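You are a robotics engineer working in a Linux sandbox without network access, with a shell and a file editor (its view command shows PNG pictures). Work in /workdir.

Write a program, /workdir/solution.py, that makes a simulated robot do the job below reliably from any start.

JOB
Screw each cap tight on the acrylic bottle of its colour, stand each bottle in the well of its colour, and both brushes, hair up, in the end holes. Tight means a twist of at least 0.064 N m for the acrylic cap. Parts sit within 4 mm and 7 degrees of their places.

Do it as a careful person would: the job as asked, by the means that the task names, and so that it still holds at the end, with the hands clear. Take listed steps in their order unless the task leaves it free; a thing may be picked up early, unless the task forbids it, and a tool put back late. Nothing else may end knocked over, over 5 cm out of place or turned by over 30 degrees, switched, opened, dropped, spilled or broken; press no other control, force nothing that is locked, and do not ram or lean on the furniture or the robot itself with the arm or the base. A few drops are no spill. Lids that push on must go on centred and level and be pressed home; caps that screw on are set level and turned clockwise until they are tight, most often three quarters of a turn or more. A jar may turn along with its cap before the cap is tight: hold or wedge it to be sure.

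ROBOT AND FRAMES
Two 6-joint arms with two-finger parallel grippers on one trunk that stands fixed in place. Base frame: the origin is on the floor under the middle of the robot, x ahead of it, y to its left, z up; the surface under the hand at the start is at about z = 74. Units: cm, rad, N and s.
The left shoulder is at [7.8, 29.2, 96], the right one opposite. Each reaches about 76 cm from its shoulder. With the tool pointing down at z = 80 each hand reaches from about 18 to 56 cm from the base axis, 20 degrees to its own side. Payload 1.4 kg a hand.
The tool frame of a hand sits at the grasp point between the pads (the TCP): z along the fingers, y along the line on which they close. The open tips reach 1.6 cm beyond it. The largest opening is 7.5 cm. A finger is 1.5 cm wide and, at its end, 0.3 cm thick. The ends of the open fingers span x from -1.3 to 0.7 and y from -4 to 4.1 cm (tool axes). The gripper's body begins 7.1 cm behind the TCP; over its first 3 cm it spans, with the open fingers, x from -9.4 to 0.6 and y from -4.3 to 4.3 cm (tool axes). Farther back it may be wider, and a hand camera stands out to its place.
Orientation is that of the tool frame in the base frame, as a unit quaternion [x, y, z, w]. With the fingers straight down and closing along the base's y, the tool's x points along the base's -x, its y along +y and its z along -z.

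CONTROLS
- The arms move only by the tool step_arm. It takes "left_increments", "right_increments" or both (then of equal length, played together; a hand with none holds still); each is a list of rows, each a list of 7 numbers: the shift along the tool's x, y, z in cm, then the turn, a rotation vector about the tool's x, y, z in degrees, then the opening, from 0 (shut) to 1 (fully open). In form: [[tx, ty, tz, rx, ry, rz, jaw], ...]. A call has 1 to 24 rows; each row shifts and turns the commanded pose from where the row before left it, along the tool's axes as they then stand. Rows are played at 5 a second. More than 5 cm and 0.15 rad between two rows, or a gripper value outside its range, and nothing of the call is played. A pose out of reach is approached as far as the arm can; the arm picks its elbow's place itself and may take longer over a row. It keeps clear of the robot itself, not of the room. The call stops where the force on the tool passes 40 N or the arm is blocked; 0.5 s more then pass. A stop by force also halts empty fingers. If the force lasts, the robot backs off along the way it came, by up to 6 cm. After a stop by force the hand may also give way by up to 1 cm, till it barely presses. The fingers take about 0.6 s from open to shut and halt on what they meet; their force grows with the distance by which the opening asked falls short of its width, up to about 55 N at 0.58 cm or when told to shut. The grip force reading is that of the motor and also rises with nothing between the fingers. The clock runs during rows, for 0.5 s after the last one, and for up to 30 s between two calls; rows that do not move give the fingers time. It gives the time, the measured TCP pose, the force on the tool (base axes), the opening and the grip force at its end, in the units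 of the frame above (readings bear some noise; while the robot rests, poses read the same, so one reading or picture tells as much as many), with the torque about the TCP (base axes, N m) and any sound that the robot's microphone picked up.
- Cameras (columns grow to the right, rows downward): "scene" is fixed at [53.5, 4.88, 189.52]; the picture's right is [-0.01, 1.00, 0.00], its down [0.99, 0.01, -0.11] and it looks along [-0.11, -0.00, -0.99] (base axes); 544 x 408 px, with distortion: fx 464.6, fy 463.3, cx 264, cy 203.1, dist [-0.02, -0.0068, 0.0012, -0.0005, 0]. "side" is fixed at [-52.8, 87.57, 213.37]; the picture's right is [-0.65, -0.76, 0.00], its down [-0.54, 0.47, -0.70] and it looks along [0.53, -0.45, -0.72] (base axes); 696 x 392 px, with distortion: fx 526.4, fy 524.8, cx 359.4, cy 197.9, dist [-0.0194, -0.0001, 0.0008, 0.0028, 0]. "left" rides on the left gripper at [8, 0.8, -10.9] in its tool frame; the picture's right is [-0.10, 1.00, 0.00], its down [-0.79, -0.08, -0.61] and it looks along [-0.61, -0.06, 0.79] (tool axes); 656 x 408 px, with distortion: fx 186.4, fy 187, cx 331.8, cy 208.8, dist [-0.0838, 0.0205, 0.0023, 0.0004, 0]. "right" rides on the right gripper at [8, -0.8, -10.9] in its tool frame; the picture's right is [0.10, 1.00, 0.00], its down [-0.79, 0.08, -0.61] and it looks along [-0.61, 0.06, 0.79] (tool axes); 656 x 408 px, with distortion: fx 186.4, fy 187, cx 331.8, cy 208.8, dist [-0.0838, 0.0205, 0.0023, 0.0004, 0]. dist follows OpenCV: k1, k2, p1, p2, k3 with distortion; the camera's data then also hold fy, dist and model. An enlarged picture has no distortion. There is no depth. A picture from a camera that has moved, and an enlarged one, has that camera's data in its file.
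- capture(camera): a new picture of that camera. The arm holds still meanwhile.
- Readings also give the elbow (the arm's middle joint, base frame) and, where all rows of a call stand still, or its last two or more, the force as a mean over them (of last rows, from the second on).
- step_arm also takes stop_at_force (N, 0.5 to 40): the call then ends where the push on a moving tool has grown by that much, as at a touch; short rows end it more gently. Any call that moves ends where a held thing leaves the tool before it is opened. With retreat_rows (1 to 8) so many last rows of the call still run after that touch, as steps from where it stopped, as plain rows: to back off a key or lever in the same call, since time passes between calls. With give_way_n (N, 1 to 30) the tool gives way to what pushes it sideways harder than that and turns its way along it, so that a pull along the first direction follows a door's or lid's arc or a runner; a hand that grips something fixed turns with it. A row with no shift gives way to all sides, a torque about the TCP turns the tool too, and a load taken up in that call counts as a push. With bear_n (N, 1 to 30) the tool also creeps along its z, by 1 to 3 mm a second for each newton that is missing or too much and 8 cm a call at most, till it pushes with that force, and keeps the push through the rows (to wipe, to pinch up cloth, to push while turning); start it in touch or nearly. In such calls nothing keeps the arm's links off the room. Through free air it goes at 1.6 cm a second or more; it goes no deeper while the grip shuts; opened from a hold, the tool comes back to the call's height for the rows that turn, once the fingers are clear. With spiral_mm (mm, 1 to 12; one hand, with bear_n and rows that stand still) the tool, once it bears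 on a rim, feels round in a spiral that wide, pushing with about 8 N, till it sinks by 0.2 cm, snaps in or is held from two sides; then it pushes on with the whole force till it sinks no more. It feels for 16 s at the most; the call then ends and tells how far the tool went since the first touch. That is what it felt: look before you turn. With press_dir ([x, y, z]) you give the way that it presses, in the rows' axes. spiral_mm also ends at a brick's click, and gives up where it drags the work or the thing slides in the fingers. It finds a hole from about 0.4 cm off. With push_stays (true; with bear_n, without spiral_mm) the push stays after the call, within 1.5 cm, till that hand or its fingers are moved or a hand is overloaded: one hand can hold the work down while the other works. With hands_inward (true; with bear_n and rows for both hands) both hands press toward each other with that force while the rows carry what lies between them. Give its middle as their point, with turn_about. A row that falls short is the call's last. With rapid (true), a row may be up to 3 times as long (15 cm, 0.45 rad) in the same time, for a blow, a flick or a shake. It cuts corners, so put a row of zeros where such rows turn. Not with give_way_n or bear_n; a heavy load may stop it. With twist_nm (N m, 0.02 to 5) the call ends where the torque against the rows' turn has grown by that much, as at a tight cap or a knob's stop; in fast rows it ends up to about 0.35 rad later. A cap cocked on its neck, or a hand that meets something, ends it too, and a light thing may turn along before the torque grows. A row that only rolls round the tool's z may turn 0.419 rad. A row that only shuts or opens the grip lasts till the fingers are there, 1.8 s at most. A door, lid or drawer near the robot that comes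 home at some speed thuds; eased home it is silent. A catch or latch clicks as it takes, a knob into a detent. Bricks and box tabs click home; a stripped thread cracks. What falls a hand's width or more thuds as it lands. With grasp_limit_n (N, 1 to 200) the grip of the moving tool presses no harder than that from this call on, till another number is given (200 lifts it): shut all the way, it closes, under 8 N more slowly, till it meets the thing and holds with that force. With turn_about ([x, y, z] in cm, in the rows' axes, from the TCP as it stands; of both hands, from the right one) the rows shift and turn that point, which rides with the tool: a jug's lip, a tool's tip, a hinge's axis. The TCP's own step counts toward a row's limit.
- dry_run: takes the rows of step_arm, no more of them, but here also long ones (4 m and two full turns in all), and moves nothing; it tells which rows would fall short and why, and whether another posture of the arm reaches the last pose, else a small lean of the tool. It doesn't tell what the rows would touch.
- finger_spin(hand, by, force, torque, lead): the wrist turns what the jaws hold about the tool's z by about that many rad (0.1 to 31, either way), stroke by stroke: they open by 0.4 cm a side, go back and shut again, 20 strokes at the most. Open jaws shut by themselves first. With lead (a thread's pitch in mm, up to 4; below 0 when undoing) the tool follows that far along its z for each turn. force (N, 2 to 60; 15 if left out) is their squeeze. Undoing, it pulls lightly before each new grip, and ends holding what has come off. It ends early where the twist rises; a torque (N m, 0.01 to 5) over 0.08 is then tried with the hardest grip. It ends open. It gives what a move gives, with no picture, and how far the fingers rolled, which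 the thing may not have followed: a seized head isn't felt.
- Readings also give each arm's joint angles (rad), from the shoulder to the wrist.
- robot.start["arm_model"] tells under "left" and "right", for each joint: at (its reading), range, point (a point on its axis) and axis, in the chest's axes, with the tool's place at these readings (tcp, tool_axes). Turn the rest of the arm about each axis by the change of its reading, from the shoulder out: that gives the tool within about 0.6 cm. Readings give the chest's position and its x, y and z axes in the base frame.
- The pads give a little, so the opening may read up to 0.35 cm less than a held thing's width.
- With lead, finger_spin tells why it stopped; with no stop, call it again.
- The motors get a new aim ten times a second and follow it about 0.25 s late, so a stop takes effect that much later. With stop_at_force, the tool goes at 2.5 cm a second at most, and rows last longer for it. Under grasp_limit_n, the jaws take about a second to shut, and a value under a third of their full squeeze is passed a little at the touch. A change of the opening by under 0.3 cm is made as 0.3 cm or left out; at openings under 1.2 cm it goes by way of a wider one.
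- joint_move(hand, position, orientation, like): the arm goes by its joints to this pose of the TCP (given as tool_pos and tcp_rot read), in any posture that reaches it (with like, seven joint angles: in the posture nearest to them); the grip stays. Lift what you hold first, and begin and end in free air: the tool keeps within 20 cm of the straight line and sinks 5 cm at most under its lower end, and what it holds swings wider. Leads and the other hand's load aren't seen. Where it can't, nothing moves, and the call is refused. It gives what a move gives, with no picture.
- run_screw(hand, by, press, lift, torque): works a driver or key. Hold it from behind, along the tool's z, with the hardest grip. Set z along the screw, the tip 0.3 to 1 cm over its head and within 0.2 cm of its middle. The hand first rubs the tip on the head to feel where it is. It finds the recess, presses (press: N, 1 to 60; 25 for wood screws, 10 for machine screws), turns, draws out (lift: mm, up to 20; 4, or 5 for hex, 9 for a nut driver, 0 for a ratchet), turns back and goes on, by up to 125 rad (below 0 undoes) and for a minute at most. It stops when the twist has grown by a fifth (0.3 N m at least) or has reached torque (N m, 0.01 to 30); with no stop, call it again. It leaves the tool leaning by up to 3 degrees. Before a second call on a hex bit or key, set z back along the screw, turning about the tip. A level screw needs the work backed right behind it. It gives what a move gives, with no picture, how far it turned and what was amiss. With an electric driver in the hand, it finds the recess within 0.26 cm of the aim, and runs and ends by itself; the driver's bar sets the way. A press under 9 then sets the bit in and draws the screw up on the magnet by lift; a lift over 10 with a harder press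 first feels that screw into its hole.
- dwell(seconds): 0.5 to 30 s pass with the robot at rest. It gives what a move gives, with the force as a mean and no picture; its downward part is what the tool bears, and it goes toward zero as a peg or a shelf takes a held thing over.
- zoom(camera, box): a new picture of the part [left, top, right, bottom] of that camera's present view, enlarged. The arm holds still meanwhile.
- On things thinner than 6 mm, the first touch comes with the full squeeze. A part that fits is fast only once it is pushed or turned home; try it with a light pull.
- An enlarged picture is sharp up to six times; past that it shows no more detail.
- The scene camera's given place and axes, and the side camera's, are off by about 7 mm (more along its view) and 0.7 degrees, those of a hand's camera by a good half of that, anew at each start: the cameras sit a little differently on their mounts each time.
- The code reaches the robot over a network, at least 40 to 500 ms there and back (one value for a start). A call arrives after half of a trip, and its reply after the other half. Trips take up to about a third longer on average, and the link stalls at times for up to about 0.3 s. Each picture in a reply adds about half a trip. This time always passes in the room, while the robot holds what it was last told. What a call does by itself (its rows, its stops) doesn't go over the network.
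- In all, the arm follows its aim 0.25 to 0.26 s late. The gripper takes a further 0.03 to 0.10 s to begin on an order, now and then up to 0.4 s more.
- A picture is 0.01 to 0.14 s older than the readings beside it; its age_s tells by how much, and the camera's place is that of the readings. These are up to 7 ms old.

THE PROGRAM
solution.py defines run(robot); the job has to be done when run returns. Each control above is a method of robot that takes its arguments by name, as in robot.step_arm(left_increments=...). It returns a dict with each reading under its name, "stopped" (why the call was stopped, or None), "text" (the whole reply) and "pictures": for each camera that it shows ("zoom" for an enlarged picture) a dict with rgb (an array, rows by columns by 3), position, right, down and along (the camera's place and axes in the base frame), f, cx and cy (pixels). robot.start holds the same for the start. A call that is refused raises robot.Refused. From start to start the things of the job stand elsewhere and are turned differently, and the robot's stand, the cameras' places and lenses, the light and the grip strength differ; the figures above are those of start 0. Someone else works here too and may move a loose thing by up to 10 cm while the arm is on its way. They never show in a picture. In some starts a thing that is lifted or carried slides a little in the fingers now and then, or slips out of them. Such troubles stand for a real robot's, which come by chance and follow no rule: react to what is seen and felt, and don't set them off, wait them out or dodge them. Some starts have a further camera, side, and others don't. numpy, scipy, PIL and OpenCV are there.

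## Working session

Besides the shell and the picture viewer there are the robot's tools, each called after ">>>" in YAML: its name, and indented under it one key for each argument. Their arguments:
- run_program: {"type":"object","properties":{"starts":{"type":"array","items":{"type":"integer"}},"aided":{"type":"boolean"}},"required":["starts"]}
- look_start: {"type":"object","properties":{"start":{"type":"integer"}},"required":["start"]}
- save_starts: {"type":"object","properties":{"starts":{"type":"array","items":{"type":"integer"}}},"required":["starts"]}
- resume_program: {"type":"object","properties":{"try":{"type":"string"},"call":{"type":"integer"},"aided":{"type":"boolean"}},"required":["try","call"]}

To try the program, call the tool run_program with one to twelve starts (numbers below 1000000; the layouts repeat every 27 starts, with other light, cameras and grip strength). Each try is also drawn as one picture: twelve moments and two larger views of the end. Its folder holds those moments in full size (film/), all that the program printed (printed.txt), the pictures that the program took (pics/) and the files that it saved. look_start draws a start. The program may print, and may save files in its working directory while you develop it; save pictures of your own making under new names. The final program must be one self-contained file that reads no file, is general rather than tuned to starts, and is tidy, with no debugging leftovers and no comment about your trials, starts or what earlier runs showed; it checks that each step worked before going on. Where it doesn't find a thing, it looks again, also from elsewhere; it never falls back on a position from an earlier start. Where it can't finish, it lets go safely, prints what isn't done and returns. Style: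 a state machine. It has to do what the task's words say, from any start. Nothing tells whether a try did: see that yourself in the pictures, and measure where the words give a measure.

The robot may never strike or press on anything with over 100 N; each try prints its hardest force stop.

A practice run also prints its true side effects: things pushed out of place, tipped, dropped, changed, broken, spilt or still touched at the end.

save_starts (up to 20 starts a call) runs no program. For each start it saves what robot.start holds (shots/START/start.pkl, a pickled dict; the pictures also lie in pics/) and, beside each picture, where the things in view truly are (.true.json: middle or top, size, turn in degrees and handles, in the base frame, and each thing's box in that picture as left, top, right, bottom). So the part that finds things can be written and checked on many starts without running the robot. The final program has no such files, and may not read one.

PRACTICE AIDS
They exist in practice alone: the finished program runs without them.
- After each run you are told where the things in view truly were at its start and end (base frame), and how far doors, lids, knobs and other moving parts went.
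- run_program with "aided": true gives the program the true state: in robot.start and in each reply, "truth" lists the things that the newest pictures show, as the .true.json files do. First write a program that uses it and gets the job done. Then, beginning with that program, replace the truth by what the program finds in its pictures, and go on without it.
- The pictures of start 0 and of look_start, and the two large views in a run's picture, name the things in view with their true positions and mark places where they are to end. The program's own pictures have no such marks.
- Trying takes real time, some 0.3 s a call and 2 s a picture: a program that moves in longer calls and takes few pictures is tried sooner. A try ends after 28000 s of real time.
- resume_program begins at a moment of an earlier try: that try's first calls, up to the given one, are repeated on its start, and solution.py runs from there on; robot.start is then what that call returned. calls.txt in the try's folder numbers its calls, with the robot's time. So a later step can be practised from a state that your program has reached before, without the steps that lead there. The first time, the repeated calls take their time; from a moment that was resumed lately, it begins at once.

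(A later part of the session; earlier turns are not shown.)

View /workdir/view/a.png

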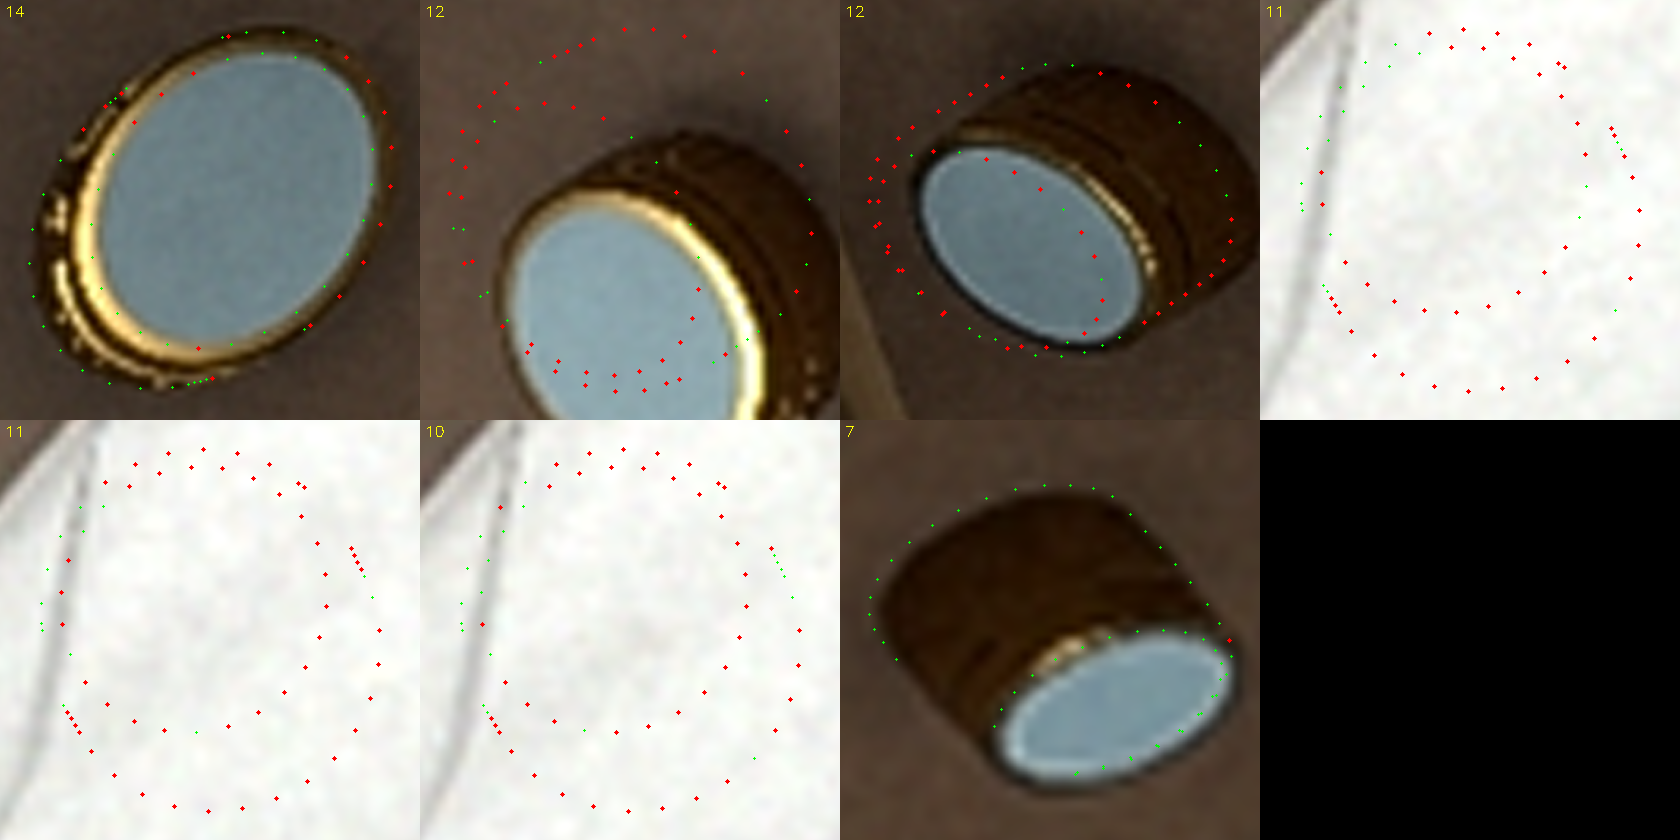

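```bash
cd /workdir && wc -l parts/* && cat parts/00_head* parts/10_* parts/20_* parts/30_*
```

```text
   17 parts/00_head.py
  144 parts/10_geometry.py
  182 parts/20_pictures.py
  108 parts/30_stand.py
  245 parts/40_arm.py
  152 parts/50_things.py
  138 parts/60_scene.py
  235 parts/70_planning.py
  250 parts/80_finding.py
  135 parts/85_eyes.py
  189 parts/90_hands.py
  138 parts/95_job.py
 1933 total
"""Paint stand job."""
from dataclasses import dataclass, replace
from enum import Enum
from functools import cached_property
from itertools import chain

import cv2
import numpy as np
from scipy.optimize import least_squares
from scipy.spatial.transform import Rotation

TABLE_Z, BOARD_Z = 74.0, 74.6


class Trouble(Exception):
    """A step did not go as planned."""

# ---------------------------------------------------------------- geometry

UP = np.array([0.0, 0.0, 1.0])
TOOL_DOWN = np.diag([-1.0, 1.0, -1.0])


def unit(v):
    v = np.asarray(v, float)
    return v / np.maximum(np.linalg.norm(v, axis=-1, keepdims=True), 1e-9)


def dot(a, b):
    return (a * b).sum(-1)


def norm(v):
    return np.linalg.norm(v, axis=-1)


def apply(rotation, v):
    return (rotation @ np.asarray(v, float)[..., None])[..., 0]


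def inverse(rotation):
    return np.swapaxes(rotation, -1, -2)


def about(axis, angle):
    """Rotations by the given angles about axis 0, 1 or 2."""
    c, s = np.cos(angle), np.sin(angle)
    i, j = (axis + 1) % 3, (axis + 2) % 3
    out = np.zeros(np.shape(angle) + (3, 3))
    out[..., axis, axis] = 1
    out[..., i, i] = out[..., j, j] = c
    out[..., i, j], out[..., j, i] = -s, s
    return out


def from_vector(v):
    return Rotation.from_rotvec(v).as_matrix()


def to_vector(rotation):
    return Rotation.from_matrix(rotation).as_rotvec()


def angle_between(a, b):
    return np.arctan2(norm(np.cross(a, b)), dot(a, b))


def turn_onto(a, b):
    """The shortest rotation that takes direction a to direction b."""
    return from_vector(unit(np.cross(a, b)) * angle_between(a, b)[..., None])


def across(axis):
    """Two unit vectors at right angles to an axis and to each other."""
    first = unit(np.cross(axis, np.where(np.abs(axis[..., 2:]) > 0.9, [1.0, 0, 0], UP)))
    return first, np.cross(axis, first)


def tool_axes(heading, lean):
    """Tool axes with level jaws, leaning from straight down toward a heading."""
    return about(2, heading) @ about(1, -np.asarray(lean, float)) @ TOOL_DOWN


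def grid(*ranges):
    """All combinations of the given values, one array for each range."""
    return [a.ravel() for a in np.meshgrid(*ranges, indexing="ij")]


def cube(centre, half):
    return centre + np.stack(grid(*[[-half, half]] * 3), 1)


def degrees(first, last, step):
    return np.radians(np.arange(first, last + step / 2, step))


@dataclass(eq=False)
class Solid:
    """A box, or a cylinder about its third axis, with half its sizes."""
    centre: np.ndarray
    axes: np.ndarray
    half: np.ndarray
    round: bool = False

    def distance(self, points):
        """No more than the distance of the points from the solid; negative inside it."""
        x, y, z = np.moveaxis(np.abs((points - self.centre) @ self.axes), -1, 0)
        if self.round:
            return np.maximum(np.sqrt(x * x + y * y) - self.half[0], z - self.half[2])
        return np.maximum(np.maximum(x - self.half[0], y - self.half[1]), z - self.half[2])


# -------------------------------------------------------------- kinematics

JOINT_LOW = np.array([-2.583, -1.536, 0.40, -1.536, 0.25, -2.059])
JOINT_HIGH = np.array([3.019, 2.059, 3.054, 1.536, 2.89, 2.059])
SHOULDER_OUT, UPPER_ARM, WRIST_LINK = 2.0, 26.4, 7.4
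FOREARM = np.array([24.5, 0.0, 6.0])
WRIST_TO_TCP = np.array([4.4, 0.0, 16.63])


def arm_root(side):
    return np.array([6.0, 30.0 * side, 96.0])


def forward(side, q):
    """The ideal arm: TCP, tool axes, and the places of shoulder, elbow and both wrist joints."""
    q = np.moveaxis(np.asarray(q, float), -1, 0)
    plane = about(2, -side * q[0])
    shoulder = arm_root(side) + apply(plane, [SHOULDER_OUT, 0, 0])
    elbow = shoulder + apply(plane @ about(1, q[1]), [0, 0, UPPER_ARM])
    pitch = elbow + apply(plane @ about(1, q[1] + q[2] - np.pi / 2), FOREARM)
    link = plane @ about(1, q[1] + q[2] + q[3] - np.pi)
    wrist = pitch + apply(link, [0, 0, -WRIST_LINK])
    axes = link @ about(0, side * (q[4] - np.pi / 2)) @ about(2, side * q[5]) @ TOOL_DOWN
    return wrist + apply(axes, WRIST_TO_TCP), axes, (shoulder, elbow, pitch, wrist)


def backward(side, tcp, axes):
    """Joint angles of the ideal arm for a tool pose; NaN where it is too far away."""
    wrist = tcp - apply(axes, WRIST_TO_TCP) - arm_root(side)
    heading = np.arctan2(wrist[..., 1], wrist[..., 0])
    m = about(2, -heading) @ axes @ TOOL_DOWN
    swing = np.arcsin(np.clip(-m[..., 1, 2], -1, 1))
    pitch = np.arctan2(m[..., 0, 2], m[..., 2, 2])
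    roll = np.arctan2(m[..., 1, 0], m[..., 1, 1])
    out = np.hypot(wrist[..., 0], wrist[..., 1]) - SHOULDER_OUT + WRIST_LINK * np.sin(pitch)
    high = wrist[..., 2] + WRIST_LINK * np.cos(pitch)
    forearm = norm(FOREARM)
    cosine = (out ** 2 + high ** 2 - UPPER_ARM ** 2 - forearm ** 2) / (2 * UPPER_ARM * forearm)
    bend = np.arccos(np.where(np.abs(cosine) <= 1, cosine, np.nan))
    shoulder = np.arctan2(out, high) - np.arctan2(forearm * np.sin(bend), UPPER_ARM + forearm * cosine)
    elbow = bend + np.arctan2(FOREARM[2], FOREARM[0])
    return np.stack([-side * heading, shoulder, elbow, pitch + np.pi - shoulder - elbow,
                     side * swing + np.pi / 2, side * roll], -1)


def joint_room(q):
    """How far the nearest joint is from its end; negative where a pose can't be reached."""
    return np.nan_to_num(np.minimum(q - JOINT_LOW, JOINT_HIGH - q).min(-1), nan=-1.0)

# ---------------------------------------------------------------- pictures

BROWN = np.array([0.2, -0.3])


class View:
    """A picture together with the best known pose of its camera."""

    def __init__(self, picture, place=None, axes=None):
        self.rgb = picture["rgb"]
        self.size = np.array(self.rgb.shape[1::-1])
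        self.focal = np.array([picture["f"], picture.get("fy", picture["f"])])
        self.centre = np.array([picture["cx"], picture["cy"]])
        self.dist = picture.get("dist")
        self.stated_place = np.array(picture["position"], float)
        self.stated_axes = Rotation.from_matrix(
            np.stack([picture["right"], picture["down"], picture["along"]], 1)).as_matrix()
        self.place = self.stated_place if place is None else place
        self.axes = self.stated_axes if axes is None else axes
        self.hidden = None              # a mask of what the hand's own fingers cover
        self.covariance = None          # of the camera's turn and shift, once landmarks have fixed them

    def project(self, points):
        local = (points - self.place) @ self.axes
        xy = local[..., :2] / np.maximum(local[..., 2:], 0.1)
        if self.dist is not None:
            k1, k2, p1, p2 = self.dist[:4]
            x, y = xy[..., 0], xy[..., 1]
            rr = np.minimum(x * x + y * y, 9.0)
            radial = 1 + k1 * rr + k2 * rr * rr
            xy = np.stack([x * radial + 2 * p1 * x * y + p2 * (rr + 2 * x * x),
                           y * radial + 2 * p2 * x * y + p1 * (rr + 2 * y * y)], -1)
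        return self.centre + self.focal * xy

    def on_level(self, pixels, z):
        """Where the rays through pixels of an undistorted picture meet the level z."""
        xy = (np.asarray(pixels, float) - self.centre) / self.focal
        rays = np.concatenate([xy, np.ones_like(xy[..., :1])], -1) @ self.axes.T
        return self.place + rays * (z - self.place[2]) / np.minimum(rays[..., 2:], -1e-3)

    def shows(self, pixels, border=2):
        inside = np.all((pixels >= border) & (pixels <= self.size - 1 - border), -1)
        return inside if self.hidden is None else inside & (sample(self.hidden, pixels) < 0.5)

    def scale_at(self, point):
        """Pixels to the centimetre at a point."""
        return self.focal[0] / max((point - self.place) @ self.axes[:, 2], 1.0)

    def smooth(self, blur):
        return cv2.GaussianBlur(np.sqrt(self.rgb.astype(np.float32) + 4), (0, 0), blur)

    @cached_property
    def softened(self):
        return self.smooth(1.1)

    @cached_property
    def edge_field(self):
        """The doubled angle of the edges' normals, as vectors that are short where there is no edge."""
        image = self.smooth(2.0)
        gx, gy = cv2.Sobel(image, -1, 1, 0) / 8, cv2.Sobel(image, -1, 0, 1) / 8
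        xx, xy, yy = dot(gx, gx), dot(gx, gy), dot(gy, gy)
        return cv2.GaussianBlur(np.stack([xx - yy, 2 * xy], 2) / (xx + yy + 0.004)[..., None], (0, 0), 1.5)

    @cached_property
    def tint(self):
        """Colour, regardless of brightness, as a vector from the brown of board and table."""
        red, green, blue = np.moveaxis(np.log(cv2.GaussianBlur(self.rgb.astype(np.float32), (0, 0), 1) + 8), 2, 0)
        chroma = np.stack([red - green, blue - (red + green) / 2], 2)
        brown = np.vstack([BROWN, chroma[norm(chroma - BROWN) < 0.3]])
        return chroma - np.median(brown, axis=0).astype(np.float32)


def sample(image, pixels):
    """Interpolated values of an image at an array of pixel positions."""
    flat = np.clip(np.asarray(pixels, np.float32).reshape(-1, 2), -1e4, 1e4)
    padded = np.concatenate([flat, np.zeros((-len(flat) % 256, 2), np.float32)]).reshape(-1, 256, 2)
    values = cv2.remap(image, padded, None, cv2.INTER_LINEAR, borderMode=cv2.BORDER_REPLICATE)
    return values.reshape((-1,) + image.shape[2:])[:len(flat)].reshape(np.shape(pixels)[:-1] + image.shape[2:])


def project_edges(view, points, tangents):
    """Pixels of edge points and the normals of the edges there."""
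    pixels = view.project(points)
    along = unit(view.project(points + 0.01 * tangents) - pixels)
    return pixels, np.stack([-along[..., 1], along[..., 0]], -1)


def nearest_edges(image, pixels, normals, reach):
    """For each pixel, the offset along its normal to a clear nearby edge, and whether there is one."""
    steps = np.arange(-reach - 1.5, reach + 1.51, 0.5)
    profile = sample(image, pixels[:, None] + steps[:, None] * normals[:, None])
    slope = norm(profile[:, 2:] - profile[:, :-2])
    before, middle, after, steps = slope[:, :-2], slope[:, 1:-1], slope[:, 2:], steps[2:-2]
    peaks = (middle >= before) & (middle >= after)
    merit = np.minimum(middle, 0.6) * peaks * np.exp(-0.5 * (steps / (0.6 * reach)) ** 2)
    best = np.arange(len(pixels)), merit.argmax(1)
    curve = np.minimum(before[best] - 2 * middle[best] + after[best], -1e-6)
    return steps[best[1]] + 0.25 * (before[best] - after[best]) / curve, merit[best] > 0.07


def outline_merit(views, outline, trials):
    """For each set of parameters, how well an outline runs along the edges in the views, from -1 to 1."""
    total, count = 0, 10
    for view in views:
        points, tangents, usable = outline(trials, view)
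        pixels, n = project_edges(view, points, tangents)
        f, usable = sample(view.edge_field, pixels), usable & view.shows(pixels)
        agreement = f[..., 0] * (n[..., 0] ** 2 - n[..., 1] ** 2) + 2 * f[..., 1] * n[..., 0] * n[..., 1]
        total, count = total + (agreement * usable).sum(-1), count + usable.sum(-1)
    return total / np.maximum(count, 0.8 * np.median(count))


def search_outline(views, outline, guess, spread, rng, count=3000):
    """Coarse random search for the parameters at which an outline lies along edges in the views."""
    trials = guess + spread * rng.normal(size=(count, len(guess)))
    trials[0], keep = guess, max(count // 250, 4)
    for shrink in (0.25, 0.16, 0.1, 0.07, 0.045, 0.0):
        merits = np.concatenate([outline_merit(views, outline, part)
                                 for part in np.array_split(trials, len(trials) // 400 + 1)])
        best = trials[np.argsort(-merits)[:keep]]
        trials = np.vstack([best, np.repeat(best, 30, 0) + shrink * spread * rng.normal(size=(30 * keep, len(guess)))])
    return best[0]


@dataclass
class Fit:
    values: np.ndarray
    covariance: np.ndarray
    shown: np.ndarray       # for each view, how many points of the outline it shows
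    matched: np.ndarray     # and how many of them lie on edges

    def count(self):
        return self.matched.sum()

    def share(self):
        return self.matched.sum() / max(self.shown.sum(), 1)


def fit_outline(views, outline, guess, spread, reaches=(8, 5, 3, 3), prior=None, slack=None):
    """Refine the parameters of an outline on the edges in views, each of which may be off by a slack in pixels."""
    size, shifts = len(guess), np.zeros(2 * len(views))
    values, prior = np.append(guess, shifts), np.append(guess if prior is None else prior, shifts)
    spread = np.append(spread, shifts + 1e-3 if slack is None else np.repeat(slack, 2))
    nudges = np.vstack([np.zeros(len(values)), 1e-3 * np.eye(len(values))])

    def drawn(values, number):
        pixels = views[number].project(outline(values[:size] + nudges[:size + 1, :size], views[number])[0])
        moved = (values + nudges)[:, None, size + 2 * number:size + 2 * number + 2]
        return np.concatenate([pixels, np.repeat(pixels[:1], len(shifts), 0)]) + moved

    for reach in reaches:
        targets, shown = [], []
        for number, view in enumerate(views):
            points, tangents, usable = outline(values[:size], view)
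            pixels, normals = drawn(values, number)[0], project_edges(view, points, tangents)[1]
            usable = usable & view.shows(pixels, 4)
            offsets, found = nearest_edges(view.softened, pixels, normals, reach)
            targets.append((pixels + offsets[:, None] * normals, normals, usable & found))
            shown.append(usable.sum())
        for _ in range(4):
            misses = [dot(drawn(values, number) - edges, normals)[:, used]
                      for number, (edges, normals, used) in enumerate(targets)]
            errors, *nudged = np.concatenate(misses, 1)
            slopes = (nudged - errors).T / 1e-3
            weighted = slopes / (1 + (errors / (0.25 * reach)) ** 2)[:, None]
            information = weighted.T @ slopes + np.diag(1 / spread ** 2)
            values = values - np.linalg.solve(information, weighted.T @ errors + (values - prior) / spread ** 2)
    return Fit(values[:size], np.linalg.inv(information)[:size, :size], np.array(shown),
               np.array([(np.abs(miss[0]) < 1.3).sum() for miss in misses]))


def straight_edge(start, end, count):
    start, end = np.array(start, float), np.array(end, float)
    parts = 0.07 + 0.86 * (np.arange(count)[:, None] + 0.5) / count
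    return start + parts * (end - start), np.tile(unit(end - start), (count, 1))


def level_circle(centre, radius, count):
    a = np.arange(count) * 2 * np.pi / count
    out = np.stack([np.cos(a), np.sin(a), 0 * a], 1)
    return np.array(centre) + radius * out, np.cross(UP, out)

# ------------------------------------------------------------------- stand

# The stand's own frame: x across it and away from the colour marks, y along it, z up from its foot.
STAND_HALF = np.array([3.2, 16.8])
DECK_HEIGHT, POST_HEIGHT, POST_INSIDE = 3.2, 6.6, 13.8
WELL_RADIUS, HOLE_RADIUS, ROW_X, HOLE_Y = 1.8, 0.54, 0.4, 15.3
WELL_FLOOR, HOLE_FLOOR = 0.6, 0.6
WELL_YS = 5.4 * np.arange(-2, 3)
MARK_XS, MARK_ZS, MARK_HALF = (-2.86, -1.78), (1.32, 2.72), 1.495


def stand_edges():
    """Points on the stand's edges, with their tangents and the normals of their faces."""
    edges = []

    def frame(corners, counts, normal):
        for i in range(4):
            edges.append(straight_edge(corners[i], corners[(i + 1) % 4], counts[i % 2]) + (normal,))

    side, end = STAND_HALF
    for y in WELL_YS:
        low, high = y - MARK_HALF, y + MARK_HALF
        edges.append(level_circle([ROW_X, y, DECK_HEIGHT], WELL_RADIUS, 24) + (UP,))
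        frame([[x, b, DECK_HEIGHT] for x, b in zip(np.repeat(MARK_XS, 2), (low, high, high, low))], (4, 3), UP)
        frame([[-side, b, z] for z, b in zip(np.repeat(MARK_ZS, 2), (low, high, high, low))], (4, 3), [-1, 0, 0])
    for s in (-1, 1):
        edges.append(level_circle([ROW_X, s * HOLE_Y, POST_HEIGHT], HOLE_RADIUS, 16) + (UP,))
        frame([[x, s * y, POST_HEIGHT] for x, y in ((-side, POST_INSIDE), (side, POST_INSIDE), (side, end),
                                                    (-side, end))], (10, 6), UP)
        edges.append(straight_edge([s * side, -13, DECK_HEIGHT], [s * side, 13, DECK_HEIGHT], 24) + (UP,))
    return (np.vstack([e[0] for e in edges]), np.vstack([e[1] for e in edges]),
            np.vstack([np.tile(e[2], (len(e[0]), 1)) for e in edges]))


class Stand:
    POINTS, TANGENTS, NORMALS = stand_edges()

    def __init__(self, x, y, yaw, z=BOARD_Z):
        self.origin, self.yaw, self.axes = np.array([x, y, z]), yaw, about(2, yaw)

    def at(self, local):
        return self.origin + np.asarray(local, float) @ self.axes.T

    def local(self, points):
        return (points - self.origin) @ self.axes

    def corners(self, margin):
        x, y = STAND_HALF + margin
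        return self.at(np.stack(grid([-x, x], [-y, y], [0, POST_HEIGHT]), 1))

    def solids(self):
        side, end = STAND_HALF
        posts = [([0, way * (POST_INSIDE + end) / 2, POST_HEIGHT / 2], [side, (end - POST_INSIDE) / 2, POST_HEIGHT / 2])
                 for way in (-1, 1)]
        return [Solid(self.at(centre), self.axes, np.array(half))
                for centre, half in posts + [([0, 0, DECK_HEIGHT / 2], [side, end, DECK_HEIGHT / 2])]]

    def edges(self, eye):
        """Points on the edges that face an eye, and their tangents."""
        facing = dot(unit(self.local(eye) - self.POINTS), self.NORMALS) > 0.2
        return self.at(self.POINTS[facing]), self.TANGENTS[facing] @ self.axes.T

    def wells(self):
        return self.at(np.stack(grid(ROW_X, WELL_YS, WELL_FLOOR), 1))

    def holes(self):
        return self.at(np.stack(grid(ROW_X, [-HOLE_Y, HOLE_Y], HOLE_FLOOR), 1))

    def hues(self, views):
        """The colours of the marks at the wells, as directions of tint."""
        marks = self.at(np.stack(grid(np.mean(MARK_XS), WELL_YS, DECK_HEIGHT), 1))
        tints = [np.where(view.shows(view.project(marks))[:, None], sample(view.tint, view.project(marks)), np.nan)
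                 for view in views]
        return unit(np.nanmedian(tints, axis=0))

    def slips(self):
        """Shifts by one well, which leave the stand looking much the same."""
        return WELL_YS[1:4, None] * self.axes[:, 1]


def stand_candidates(view):
    """Likely poses of the stand, from a map of the view at the height of its deck."""
    cell = 0.4
    xs, ys = np.arange(0, 100, cell), np.arange(-75, 75, cell)
    ground = np.stack(np.meshgrid(xs, ys, [BOARD_Z + DECK_HEIGHT], indexing="ij"), -1)[:, :, 0]
    chart = sample(view.smooth(max(0.3, 0.35 * cell * view.scale_at(ground[125, 187]))), view.project(ground))
    chart = np.log(chart[..., 0])
    span = np.arange(-50, 51) * cell
    u, v = np.meshgrid(span, span, indexing="ij")
    found = []
    for yaw in degrees(-88, 90, 2):
        x, y = u * np.cos(yaw) + v * np.sin(yaw), v * np.cos(yaw) - u * np.sin(yaw)
        wood = (np.abs(x) < STAND_HALF[0]) & (np.abs(y) < STAND_HALF[1])
        wells = np.hypot(x[..., None], y[..., None] - WELL_YS).min(-1) < WELL_RADIUS
        around = (np.abs(x) < STAND_HALF[0] + 2) & (np.abs(y) < STAND_HALF[1] + 2) & ~wood
        web = wood & ~wells & (np.abs(x) < 1.5)
        responses = [cv2.filter2D(chart, -1, (bright / bright.sum() - dark / dark.sum()).astype(np.float32))
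                     for bright, dark in ((wood & ~wells, around & (x > 0)), (wood & ~wells, around & (x < 0)),
                                          (2 * web, wells))]
        merit = np.minimum(np.minimum(*responses[:2]), 2 * responses[2]) + responses[2]
        i, j = np.unravel_index(merit.argmax(), merit.shape)
        found.append((merit[i, j], xs[i], ys[j], yaw))
    chosen = []
    for _, x, y, yaw in sorted(found, reverse=True):
        if all(np.hypot(x - a, y - b) > 2.5 or abs(yaw - c) > 0.15 for a, b, c in chosen):
            chosen.append((x, y, yaw))
    return [Stand(*pose) for pose in chosen[:4]]
```

```bash
cd /workdir && cat parts/40_* parts/50_*
```

```text
# -------------------------------------------------------------------- arms

FULL_GAP = 7.5
JOINT_FRICTION = np.array([0.002, 0.004, 0.002, 0.009, 0.008, 0.010])    # rad by which a joint trails its aim
JOINT_SLACK = np.array([0.001, 0.0015, 0.002, 0.003, 0.003, 0.005])      # rad that count as arrived
JOINT_STIFFNESS = np.array([320, 320, 320, 25, 25, 25]) * 100.0          # N cm / rad

# A finger in tool axes, level by level: z, its edge toward -x, its thickness.
FINGER = np.array([(1.6, -0.6, 0.3), (0.9, -1.2, 0.47), (0.1, -1.9, 0.66), (-0.9, -2.8, 0.9), (-2.2, -4.0, 1.5),
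                   (-3.8, -5.5, 2.3), (-5.1, -9.6, 2.8)])
FINGER_FRONT = 0.65
FINGER_BALLS = np.array([(x, way * thick / 2, z - 0.3 * thick, thick / 2) for z, back, thick in FINGER
                         for x in np.linspace(back + thick / 2, FINGER_FRONT - thick / 2,
                                              int((FINGER_FRONT - back) / (0.5 + thick / 2)) + 2)
                         for way in (-1, 1)])
HAND_BALLS = np.array([(x, y, -7.3, 1.8) for x in (-8.3, -5.7, -3.1, -0.5) for y in (-3.3, -1.1, 1.1, 3.3)]
                      + [(-4.4, 0, -10.5, 3.6), (-8.3, 0, -9.6, 2.2), (-4.4, 0, -13.5, 3.6), (-4.4, 0, -16.6, 4.6),
                         (0.5, 0, -12.3, 1.6), (3, 0, -12.3, 1.6), (5.5, 0, -12.3, 1.6), (8.7, 0, -11.8, 2.9)])


class Camera:
    """One of the robot's cameras. `pose_of` corrects the stated pose of its pictures."""

    def __init__(self, robot, name):
        self.robot, self.name = robot, name
        self.full = View(robot.start["pictures"][name])
        self.turn, self.shift = np.eye(3), np.zeros(3)

    def pose_of(self, view):
        return view.stated_place + self.shift, self.turn @ view.stated_axes

    def adopt(self, view):
        self.turn, self.shift = view.axes @ view.stated_axes.T, view.place - view.stated_place

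    def look(self, points):
        """An enlarged picture that takes in the points."""
        self.full.place, self.full.axes = self.pose_of(self.full)
        size = self.full.size
        pixels = np.clip(self.full.project(points), 0, size)
        half = np.maximum(np.ptp(pixels, axis=0) / size, 1 / 6).max() * size / 2
        middle = np.clip((pixels.min(0) + pixels.max(0)) / 2, half, size - half)
        box = [int(round(v)) for v in np.concatenate([middle - half, middle + half])]
        view = View(self.robot.zoom(camera=self.name, box=box)["pictures"]["zoom"])
        view.place, view.axes = self.pose_of(view)
        return view


class HandCamera(Camera):
    def __init__(self, robot, arm):
        super().__init__(robot, arm.name)
        self.arm = arm
        tcp, axes, _ = forward(arm.side, arm.q)
        self.mount_place, self.mount_axes = (self.full.place - tcp) @ axes, axes.T @ self.full.axes

    def joints_of(self, view):
        axes = view.stated_axes @ self.mount_axes.T
        return backward(self.arm.side, view.stated_place - axes @ self.mount_place, axes)

    def pose_at(self, q):
        tcp, axes = self.arm.pose(q)
        errors = self.arm.errors
        return (tcp + apply(axes, self.mount_place + errors[14:17]),
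                axes @ from_vector(errors[11:14]) @ self.mount_axes)

    def pose_of(self, view):
        return self.pose_at(self.arm.q if view is self.full else self.joints_of(view))

    def look(self, points):
        """As for any camera, but with the arm at rest and the hand's own fingers masked."""
        self.arm.rest()
        view = super().look(points)
        tcp, axes = self.arm.pose()
        mask = np.zeros(view.rgb.shape[:2], np.uint8)
        finger = np.array([(x, self.arm.gap / 2 + y, z + 0.05) for z, back, thick in FINGER
                           for x in (back - 0.1, FINGER_FRONT + 0.1) for y in (-0.05, thick + 0.15)])
        palm = np.stack(grid([-9.6, 0.8], [-6, 6], [-5.6, -8]), 1)
        for part in (finger, finger * [1, -1, 1], palm):
            pixels = np.clip(view.project(tcp + part @ axes.T), -2e4, 2e4).astype(np.int32)
            cv2.fillConvexPoly(mask, cv2.convexHull(pixels), 1)
        view.hidden = mask.astype(np.float32)
        return view


class Arm:
    """One arm, with a model of how its true pose differs from its readings."""

    # joint zeros, shift and tilt of the arm's foot, turn and shift of the hand camera, play of the wrist's joints
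    USUAL_ERRORS = np.append(np.zeros(17), [0.004, 0.003])
    ERROR_SPREAD = np.repeat([0.02, 0.04, 1.5, 0.012, 0.004, 0.35, 0.0015], [3, 3, 3, 2, 3, 3, 2])
    VIEW_NOISE = np.diag(np.repeat([0.0018, 0.045], 3) ** 2)

    def __init__(self, robot, name):
        self.robot, self.name, self.side = robot, name, 1 if name == "left" else -1
        self.errors = self.USUAL_ERRORS
        self.read(robot.start)
        self.aim, self.opening = self.q, self.gap
        self.load = None                # what the hand holds, in tool axes
        self.moving, self.parked = False, False
        self.camera = HandCamera(robot, self)

    def read(self, reply):
        axes = Rotation.from_quat(reply[self.name + "_tcp_rot"]).as_matrix()
        self.q = backward(self.side, np.array(reply[self.name + "_tool_pos"]), axes)
        if np.isnan(self.q).any():
            self.q = np.delete(reply[self.name + "_joint angles"], 2)
        self.gap, self.force = reply[self.name + "_finger_gap"], np.array(reply[self.name + "_ft_force"])
        return reply

    def foot(self):
        return arm_root(self.side), from_vector(np.append(self.errors[9:11], 0)), self.errors[6:9]

    def offsets(self, q):
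        """True joint angles less their readings. The hand's weight takes up the play of the wrist."""
        pitch, swing, roll = q[..., 1] + q[..., 2] + q[..., 3] - np.pi, q[..., 4] - np.pi / 2, q[..., 5]
        below = WRIST_LINK + 5 * np.cos(swing) - 1.5 * np.sin(swing) * np.sin(roll)
        levers = np.stack([-below * np.sin(pitch) - 1.5 * np.cos(roll) * np.cos(pitch),
                           -np.cos(pitch) * (5 * np.sin(swing) + 1.5 * np.sin(roll) * np.cos(swing))], -1)
        return self.errors[:6] + self.errors[17:] * np.tanh(levers) @ np.eye(6)[3:5]

    def pose(self, q=None):
        """The true TCP and tool axes at joint readings."""
        q = self.q if q is None else q
        tcp, axes, _ = forward(self.side, q + self.offsets(q))
        root, tilt, shift = self.foot()
        return (tcp - root) @ tilt.T + root + shift, tilt @ axes

    def joints(self, tcp, axes):
        """The joint readings at which the tool truly has a pose."""
        root, tilt, shift = self.foot()
        q = backward(self.side, (tcp - shift - root) @ tilt + root, tilt.T @ axes)
        return q - self.offsets(q - self.errors[:6])

    def balls(self, q, gap, load=None):
        """Centres and radii of balls that cover the hand, its load and the forearm."""
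        fingers = FINGER_BALLS + np.sign(FINGER_BALLS) * [0, gap / 2, 0, 0]
        parts = np.vstack([fingers, HAND_BALLS] + ([] if load is None else [np.column_stack(load.balls())]))
        tcp, axes = self.pose(q)
        _, elbow, pitch, _ = (joint[..., None, :] for joint in forward(self.side, q)[2])
        forearm = pitch + np.linspace(0, 1, 6)[:, None] * (elbow - pitch)
        return (np.concatenate([tcp[..., None, :] + parts[:, :3] @ inverse(axes), forearm], -2),
                np.append(parts[:, 3], np.full(6, 5.0)))

    def load_solids(self):
        return [] if self.load is None else self.load.carried(*self.pose()).solids()

    def calibrate(self, views):
        """Fit the error model to views whose true camera poses are known; gives the misfit, 1 being usual."""
        q = np.array([self.camera.joints_of(v) for v in views])
        places, axes = np.array([v.place for v in views]), np.array([v.axes for v in views])
        weights = np.linalg.inv(np.linalg.cholesky([v.covariance + self.VIEW_NOISE for v in views]))

        def misfit(errors):
            self.errors = errors
            place, turned = self.camera.pose_at(q)
            misses = np.column_stack([to_vector(turned @ inverse(axes)), place - places])
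            return np.append(apply(weights, misses), (errors - self.USUAL_ERRORS) / self.ERROR_SPREAD)

        result = least_squares(misfit, self.errors, x_scale=self.ERROR_SPREAD, loss="soft_l1", f_scale=2.5)
        self.errors = result.x
        return np.sqrt(np.mean(result.fun[:6 * len(views)] ** 2))

    def anchor(self):
        """Set the commanded pose, which steps are counted from, to where the arm is."""
        self.aim = np.clip(self.q, JOINT_LOW + 0.01, JOINT_HIGH - 0.01)
        tcp, axes, _ = forward(self.side, self.aim)
        self.read(self.robot.joint_move(
            hand=self.name, position=tcp.tolist(), orientation=Rotation.from_matrix(axes).as_quat().tolist(),
            like=np.insert(self.aim, 2, 0).tolist()))

    def rest(self):
        if self.moving:
            self.read(self.robot.dwell(seconds=0.5))
        self.moving = False

    def send(self, aims, **options):
        """Play one row for each of at most 24 joint aims. Gives the reason if the call ended early."""
        tcp, axes, _ = forward(self.side, np.vstack([self.aim, aims]))
        back = inverse(axes[:-1])
        rows = np.column_stack([apply(back, np.diff(tcp, axis=0)), np.degrees(to_vector(back @ axes[1:])),
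                                np.full(len(aims), self.opening / FULL_GAP)])
        reply = self.read(self.robot.step_arm(**{self.name + "_increments": rows.tolist()}, **options))
        self.moving, self.parked = np.abs(rows[-2:, :6]).max() > 0, False
        self.aim = self.q if reply["stopped"] else aims[-1]
        fell_short = next((key for key in reply if "out of reach" in key), None)
        if fell_short:
            self.anchor()
        return reply["stopped"] or fell_short

    def aims_along(self, path, stride, turn, push):
        """Aims for a path of joint angles, set ahead by the joints' friction and by their give under a push."""
        path = np.vstack([self.q, path])
        tcp, axes, _ = forward(self.side, path)
        cost = np.maximum(norm(np.diff(tcp, axis=0)) / stride,
                          norm(to_vector(inverse(axes[:-1]) @ axes[1:])) / turn)
        progress = np.concatenate([[0], np.cumsum(cost + 1e-6)])
        stations = np.linspace(0, progress[-1], int(progress[-1]) + 2)
        points = np.stack([np.interp(stations, progress, column) for column in path.T], 1)
        lead, aims = np.clip(self.aim - self.q, -JOINT_FRICTION, JOINT_FRICTION), []
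        for before, point in zip(points, points[1:]):
            keen = np.minimum(np.abs(point - before) / (0.5 * JOINT_SLACK), 1)
            lead = lead + keen * (JOINT_FRICTION * np.sign(point - before) - lead)
            aims.append(point + lead + self.give(point, push))
        return np.array(aims)

    def give(self, q, push):
        """How far the joints yield when the TCP pushes straight down with a force."""
        heights = forward(self.side, q + np.vstack([np.zeros(6), 1e-5 * np.eye(6)]))[0][:, 2]
        return -push * (heights[1:] - heights[0]) / 1e-5 / JOINT_STIFFNESS

    def follow(self, path, stride=3.0, push=0.0):
        aims = self.aims_along(path, stride, min(0.11, 0.06 * stride), push)
        aims = np.vstack([aims, np.tile(aims[-1], (2, 1))])
        for part in np.array_split(aims, (len(aims) - 1) // 24 + 1):
            stopped = self.send(part)
            if stopped:
                raise Trouble(f"the {self.name} arm was stopped: {stopped}")

    def glide(self, tcp, axes, stride=1.0, push=0.0):
        """Move straight to a pose; gives its joint angles."""
        first, turned = self.pose()
        parts = np.linspace(0, 1, 9)[1:, None]
        path = self.joints(first + parts * (tcp - first), from_vector(parts * to_vector(axes @ turned.T)) @ turned)
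        if joint_room(path).min() < 0:
            raise Trouble(f"the {self.name} arm can't reach that far")
        self.follow(path, stride, push)
        return path[-1]

    def settle(self, q, tolerance, point, tries=8):
        """Nudge the aim until a point of the tool rests where the joint angles q put it."""
        for attempt in range(tries):
            if self.miss(q, point) < tolerance * (1 + attempt / tries):
                break
            error = np.clip(q - self.q, -0.03, 0.03)
            way = np.sign(error)
            slack = np.maximum(0.7 * JOINT_FRICTION - (self.aim - self.q) * way, 0) * way
            self.send(np.tile(self.aim + np.where(np.abs(error) > JOINT_SLACK, 0.7 * error + slack, 0), (3, 1)))

    def miss(self, q, point):
        tcp, axes = self.pose(np.array([self.q, q]))
        shift = np.diff(tcp + apply(axes, point), axis=0)[0]
        return norm(shift * [1, 1, 0.5]) + max(0, 5 * norm(to_vector(axes[0] @ axes[1].T)) - 0.07)

    def grip(self, opening, force=None):
        self.opening = float(np.clip(opening, 0, FULL_GAP))
        self.send(np.tile(self.aim, (2, 1)), **({} if force is None else {"grasp_limit_n": force}))
# ------------------------------------------------------------------ things


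class Shape:
    """A solid of revolution. Places on it are given as (height above its foot, radius)."""

    def __init__(self, name, profile, lines, bodies, painted, grips, rim=None):
        self.name, self.profile, self.bodies, self.painted = name, np.array(profile), bodies, np.array(painted)
        self.rim = rim                          # the height of the cap's rim, if it is a bottle with its cap on
        self.length, self.radius = self.profile.max(0)
        self.grips = np.array(grips)            # height on the shape, depth along the tool's z, width, cost
        steps = np.diff(self.profile, axis=0)
        normals = unit(np.stack([-steps[:, 1], steps[:, 0]], 1))
        sides = [(*(corner + part * step), step[1] / step[0], way)
                 for corner, step in zip(self.profile, steps) if step[0] > 0.25 and corner[1] + step[1] > 0
                 for count in [int(step[0] / (0.2 + 0.04 * self.length)) + 1]
                 for part in (np.arange(count) + 0.5) / count for way in (-1, 1)]
        rims = [(*corner, *before, *after, corner[0] in lines, angle)
                for corner, before, after in zip(self.profile[1:], normals, normals[1:])
                if corner[0] in lines or dot(before, after) < 0.97
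                for angle in np.linspace(0, 2 * np.pi, int(10 + 14 * corner[1]), endpoint=False)]
        self.sides, self.rims = np.array(sides).T, np.array(rims).T

    def outline(self, middle, axis, eye):
        """Points on the silhouette and on lines of the surface, their tangents, and which ones face the eye."""
        middle, axis = middle[..., None, :], axis[..., None, :]
        foot = middle - axis * self.length / 2
        above = dot(eye - foot, axis)
        aside = eye - foot - above[..., None] * axis
        height, radius, slope, way = self.sides
        cosine = (radius + slope * (above - height)) / np.maximum(norm(aside), 1e-3)
        sine = way * np.sqrt(np.maximum(1 - cosine ** 2, 0))
        out = cosine.clip(-1, 1)[..., None] * unit(aside) + sine[..., None] * np.cross(axis, unit(aside))
        sides = foot + height[:, None] * axis + radius[:, None] * out, axis + slope[:, None] * out, np.abs(cosine) < 0.9

        height, radius, up_1, out_1, up_2, out_2, line, angle = self.rims
        first, second = across(axis)
        cosine, sine = np.cos(angle)[:, None], np.sin(angle)[:, None]
        out = cosine * first + sine * second
        up, outward = above - height, dot(aside, out) - radius
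        faces_1, faces_2 = up_1 * up + out_1 * outward, up_2 * up + out_2 * outward
        seen = (faces_1 * faces_2 < 0) | ((line > 0) & (np.minimum(faces_1, faces_2) > 0.25 * np.hypot(up, outward)))
        rims = foot + height[:, None] * axis + radius[:, None] * out, cosine * second - sine * first, seen
        return tuple(np.concatenate(pair, -1 if pair[0].dtype == bool else -2) for pair in zip(sides, rims))

    def paint_points(self, middle, axis, eye):
        """Points on the coloured parts, and which of them face the eye."""
        middle, axis = middle[..., None, :], axis[..., None, :]
        height, radius, angle = (a[:, None] for a in (*np.repeat(self.painted, 3, 0).T,
                                                      np.tile([-1.0, 0, 1], len(self.painted))))
        toward = unit(eye - middle - dot(eye - middle, axis)[..., None] * axis)
        out = np.cos(angle) * toward + np.sin(angle) * np.cross(axis, toward)
        return (middle + (height - self.length / 2) * axis + radius * out,
                (height[:, 0] < self.length - 0.05) | (dot(unit(eye - middle), axis) > 0.15))


BODY_PROFILE = [(0, 0), (0, 1.5), (0.3, 1.75), (6.4, 1.75), (6.95, 1.63), (7.4, 1.32), (7.68, 0.97)]
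CAP_PROFILE = [(0, 0), (0, 1.41), (1.4, 1.41), (1.95, 1.35), (2.1, 1.21), (2.11, 1.16), (2.12, 0)]
CAP_SET, CAP_TIGHT = 8.33, 7.73      # height of a cap's rim on its bottle, at both ends of the thread
CAP_GRIP, BODY_GRIP = (1.35, 0.9, 2.8, 0), (5.6, 0.7, 3.5, 0)


def bottle_with_cap(rim):
    return Shape("bottle", BODY_PROFILE + [(rim - 0.02, 0.97)] + [(rim + s, r) for s, r in CAP_PROFILE[1:]],
                 lines=[rim + 2.11], bodies=[(0, 7.4, 1.75), (7.4, rim + 2.15, 1.41)],
                 painted=[(6.7, 1.67), (7.1, 1.48), (rim + 2.12, 0.6)], grips=[(rim + 1.2, 0.9, 2.8, 0), BODY_GRIP],
                 rim=rim)


CAP = Shape("cap", CAP_PROFILE, lines=[2.11], bodies=[(0, 2.12, 1.41)], painted=[(2.12, 0.6), (2.12, -0.6)],
            grips=[CAP_GRIP, (1.5, 1.1, 2.8, 0.4)])
BOTTLE = Shape("bottle", BODY_PROFILE + [(8.8, 0.95), (8.81, 0.81), (8.82, 0)], lines=[8.81],
               bodies=[(0, 7.4, 1.75), (7.4, 8.8, 1.0)], painted=[(6.7, 1.67), (7.1, 1.48)],
               grips=[BODY_GRIP, (4.2, 0.7, 3.5, 0)])
SCREWING = [bottle_with_cap(rim) for rim in np.linspace(CAP_SET, CAP_TIGHT, 4)]
LOOSE, CAPPED = SCREWING[0], SCREWING[-1]
BRUSH = Shape("brush", [(0, 0), (0.03, 0.15), (0.2, 0.3), (2.5, 0.4), (5, 0.47), (11, 0.53), (13.48, 0.47),
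                        (13.5, 0.46), (15, 0.42), (19.5, 0)], lines=[13.48],
              bodies=[(0, 15.5, 0.5), (15.5, 19.5, 0.85)],
              painted=[(height, 0.15) for height in (0.6, 2, 3.5, 5, 8, 10.5, 12, 13)],
              grips=[(10.0, 0.8, 1.05, 0), (11.0, 0.8, 1.05, 0.1), (8.0, 0.8, 1.05, 0.1), (10.0, 1.3, 1.05, 0.5)])


@dataclass(eq=False)
class Thing:
    """A cap, bottle or brush. Its axis points from its foot to its top; `middle` is None while it is not found."""
    shape: Shape
    paint: int = None                   # the well that its colour belongs to
    middle: np.ndarray = None
    axis: np.ndarray = None
    capping: bool = False               # a bottle's cap has been set on it, but is not yet known to be tight
    turned: float = 0.0                 # rad by which that cap has been turned since
    failures: int = 0

    def __str__(self):
        return "a brush" if self.shape is BRUSH else f"the {self.shape.name} of well {self.paint + 1}"

    def update(self, seen):
        self.shape, self.middle, self.axis = seen.shape, seen.middle, seen.axis

    def looks(self):
        """The shapes that it may have by now."""
        return [BOTTLE] + SCREWING if self.capping else [self.shape]

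    def shaped(self, shape):
        return replace(self, shape=shape).put(self.at(0), self.axis)

    def at(self, height):
        return self.middle + (np.asarray(height, float)[..., None] - self.shape.length / 2) * self.axis

    def put(self, foot, axis=UP):
        """The thing as it would be with its foot at a place."""
        return replace(self, middle=foot + axis * self.shape.length / 2, axis=axis)

    def carried(self, tcp, axes):
        """A thing given in tool axes, in the base frame."""
        return replace(self, middle=tcp + axes @ self.middle, axis=axes @ self.axis)

    def seen_from(self, tcp, axes):
        return replace(self, middle=(self.middle - tcp) @ axes, axis=self.axis @ axes)

    def tilt(self):
        return angle_between(self.axis, UP)

    def is_askew(self):
        """Whether it is a cap that leans on an edge, and would drop onto its rim on a level place."""
        return self.shape is CAP and 0.1 < self.tilt() < 0.6

    def is_overturned(self):
        return self.shape is CAP and self.tilt() > 1.2

    def as_gripped(self):
        return replace(self, axis=UP) if self.is_askew() else self

    def distance(self, points):
        """Negative for points well inside the thing itself."""
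        height = (points - self.at(0)) @ self.axis
        return norm(points - self.at(height)) - np.interp(height, *self.shape.profile.T, left=0, right=0) + 0.03

    def solids(self):
        axes = np.column_stack([*across(self.axis), self.axis])
        return [Solid(self.at((low + high) / 2), axes, np.array([radius, radius, (high - low) / 2]), True)
                for low, high, radius in self.shape.bodies]

    def balls(self):
        radius = max(self.shape.radius, 0.8)
        heights = np.linspace(0.5 * radius, self.shape.length - 0.5 * radius, int(self.shape.length / radius) + 1)
        return self.at(heights), np.full(len(heights), 1.1 * radius)

    def corners(self, margin):
        reach = self.shape.radius + margin
        return np.vstack([cube(end, reach) for end in self.at([self.shape.radius, min(self.shape.length - 1, 14)])])
```

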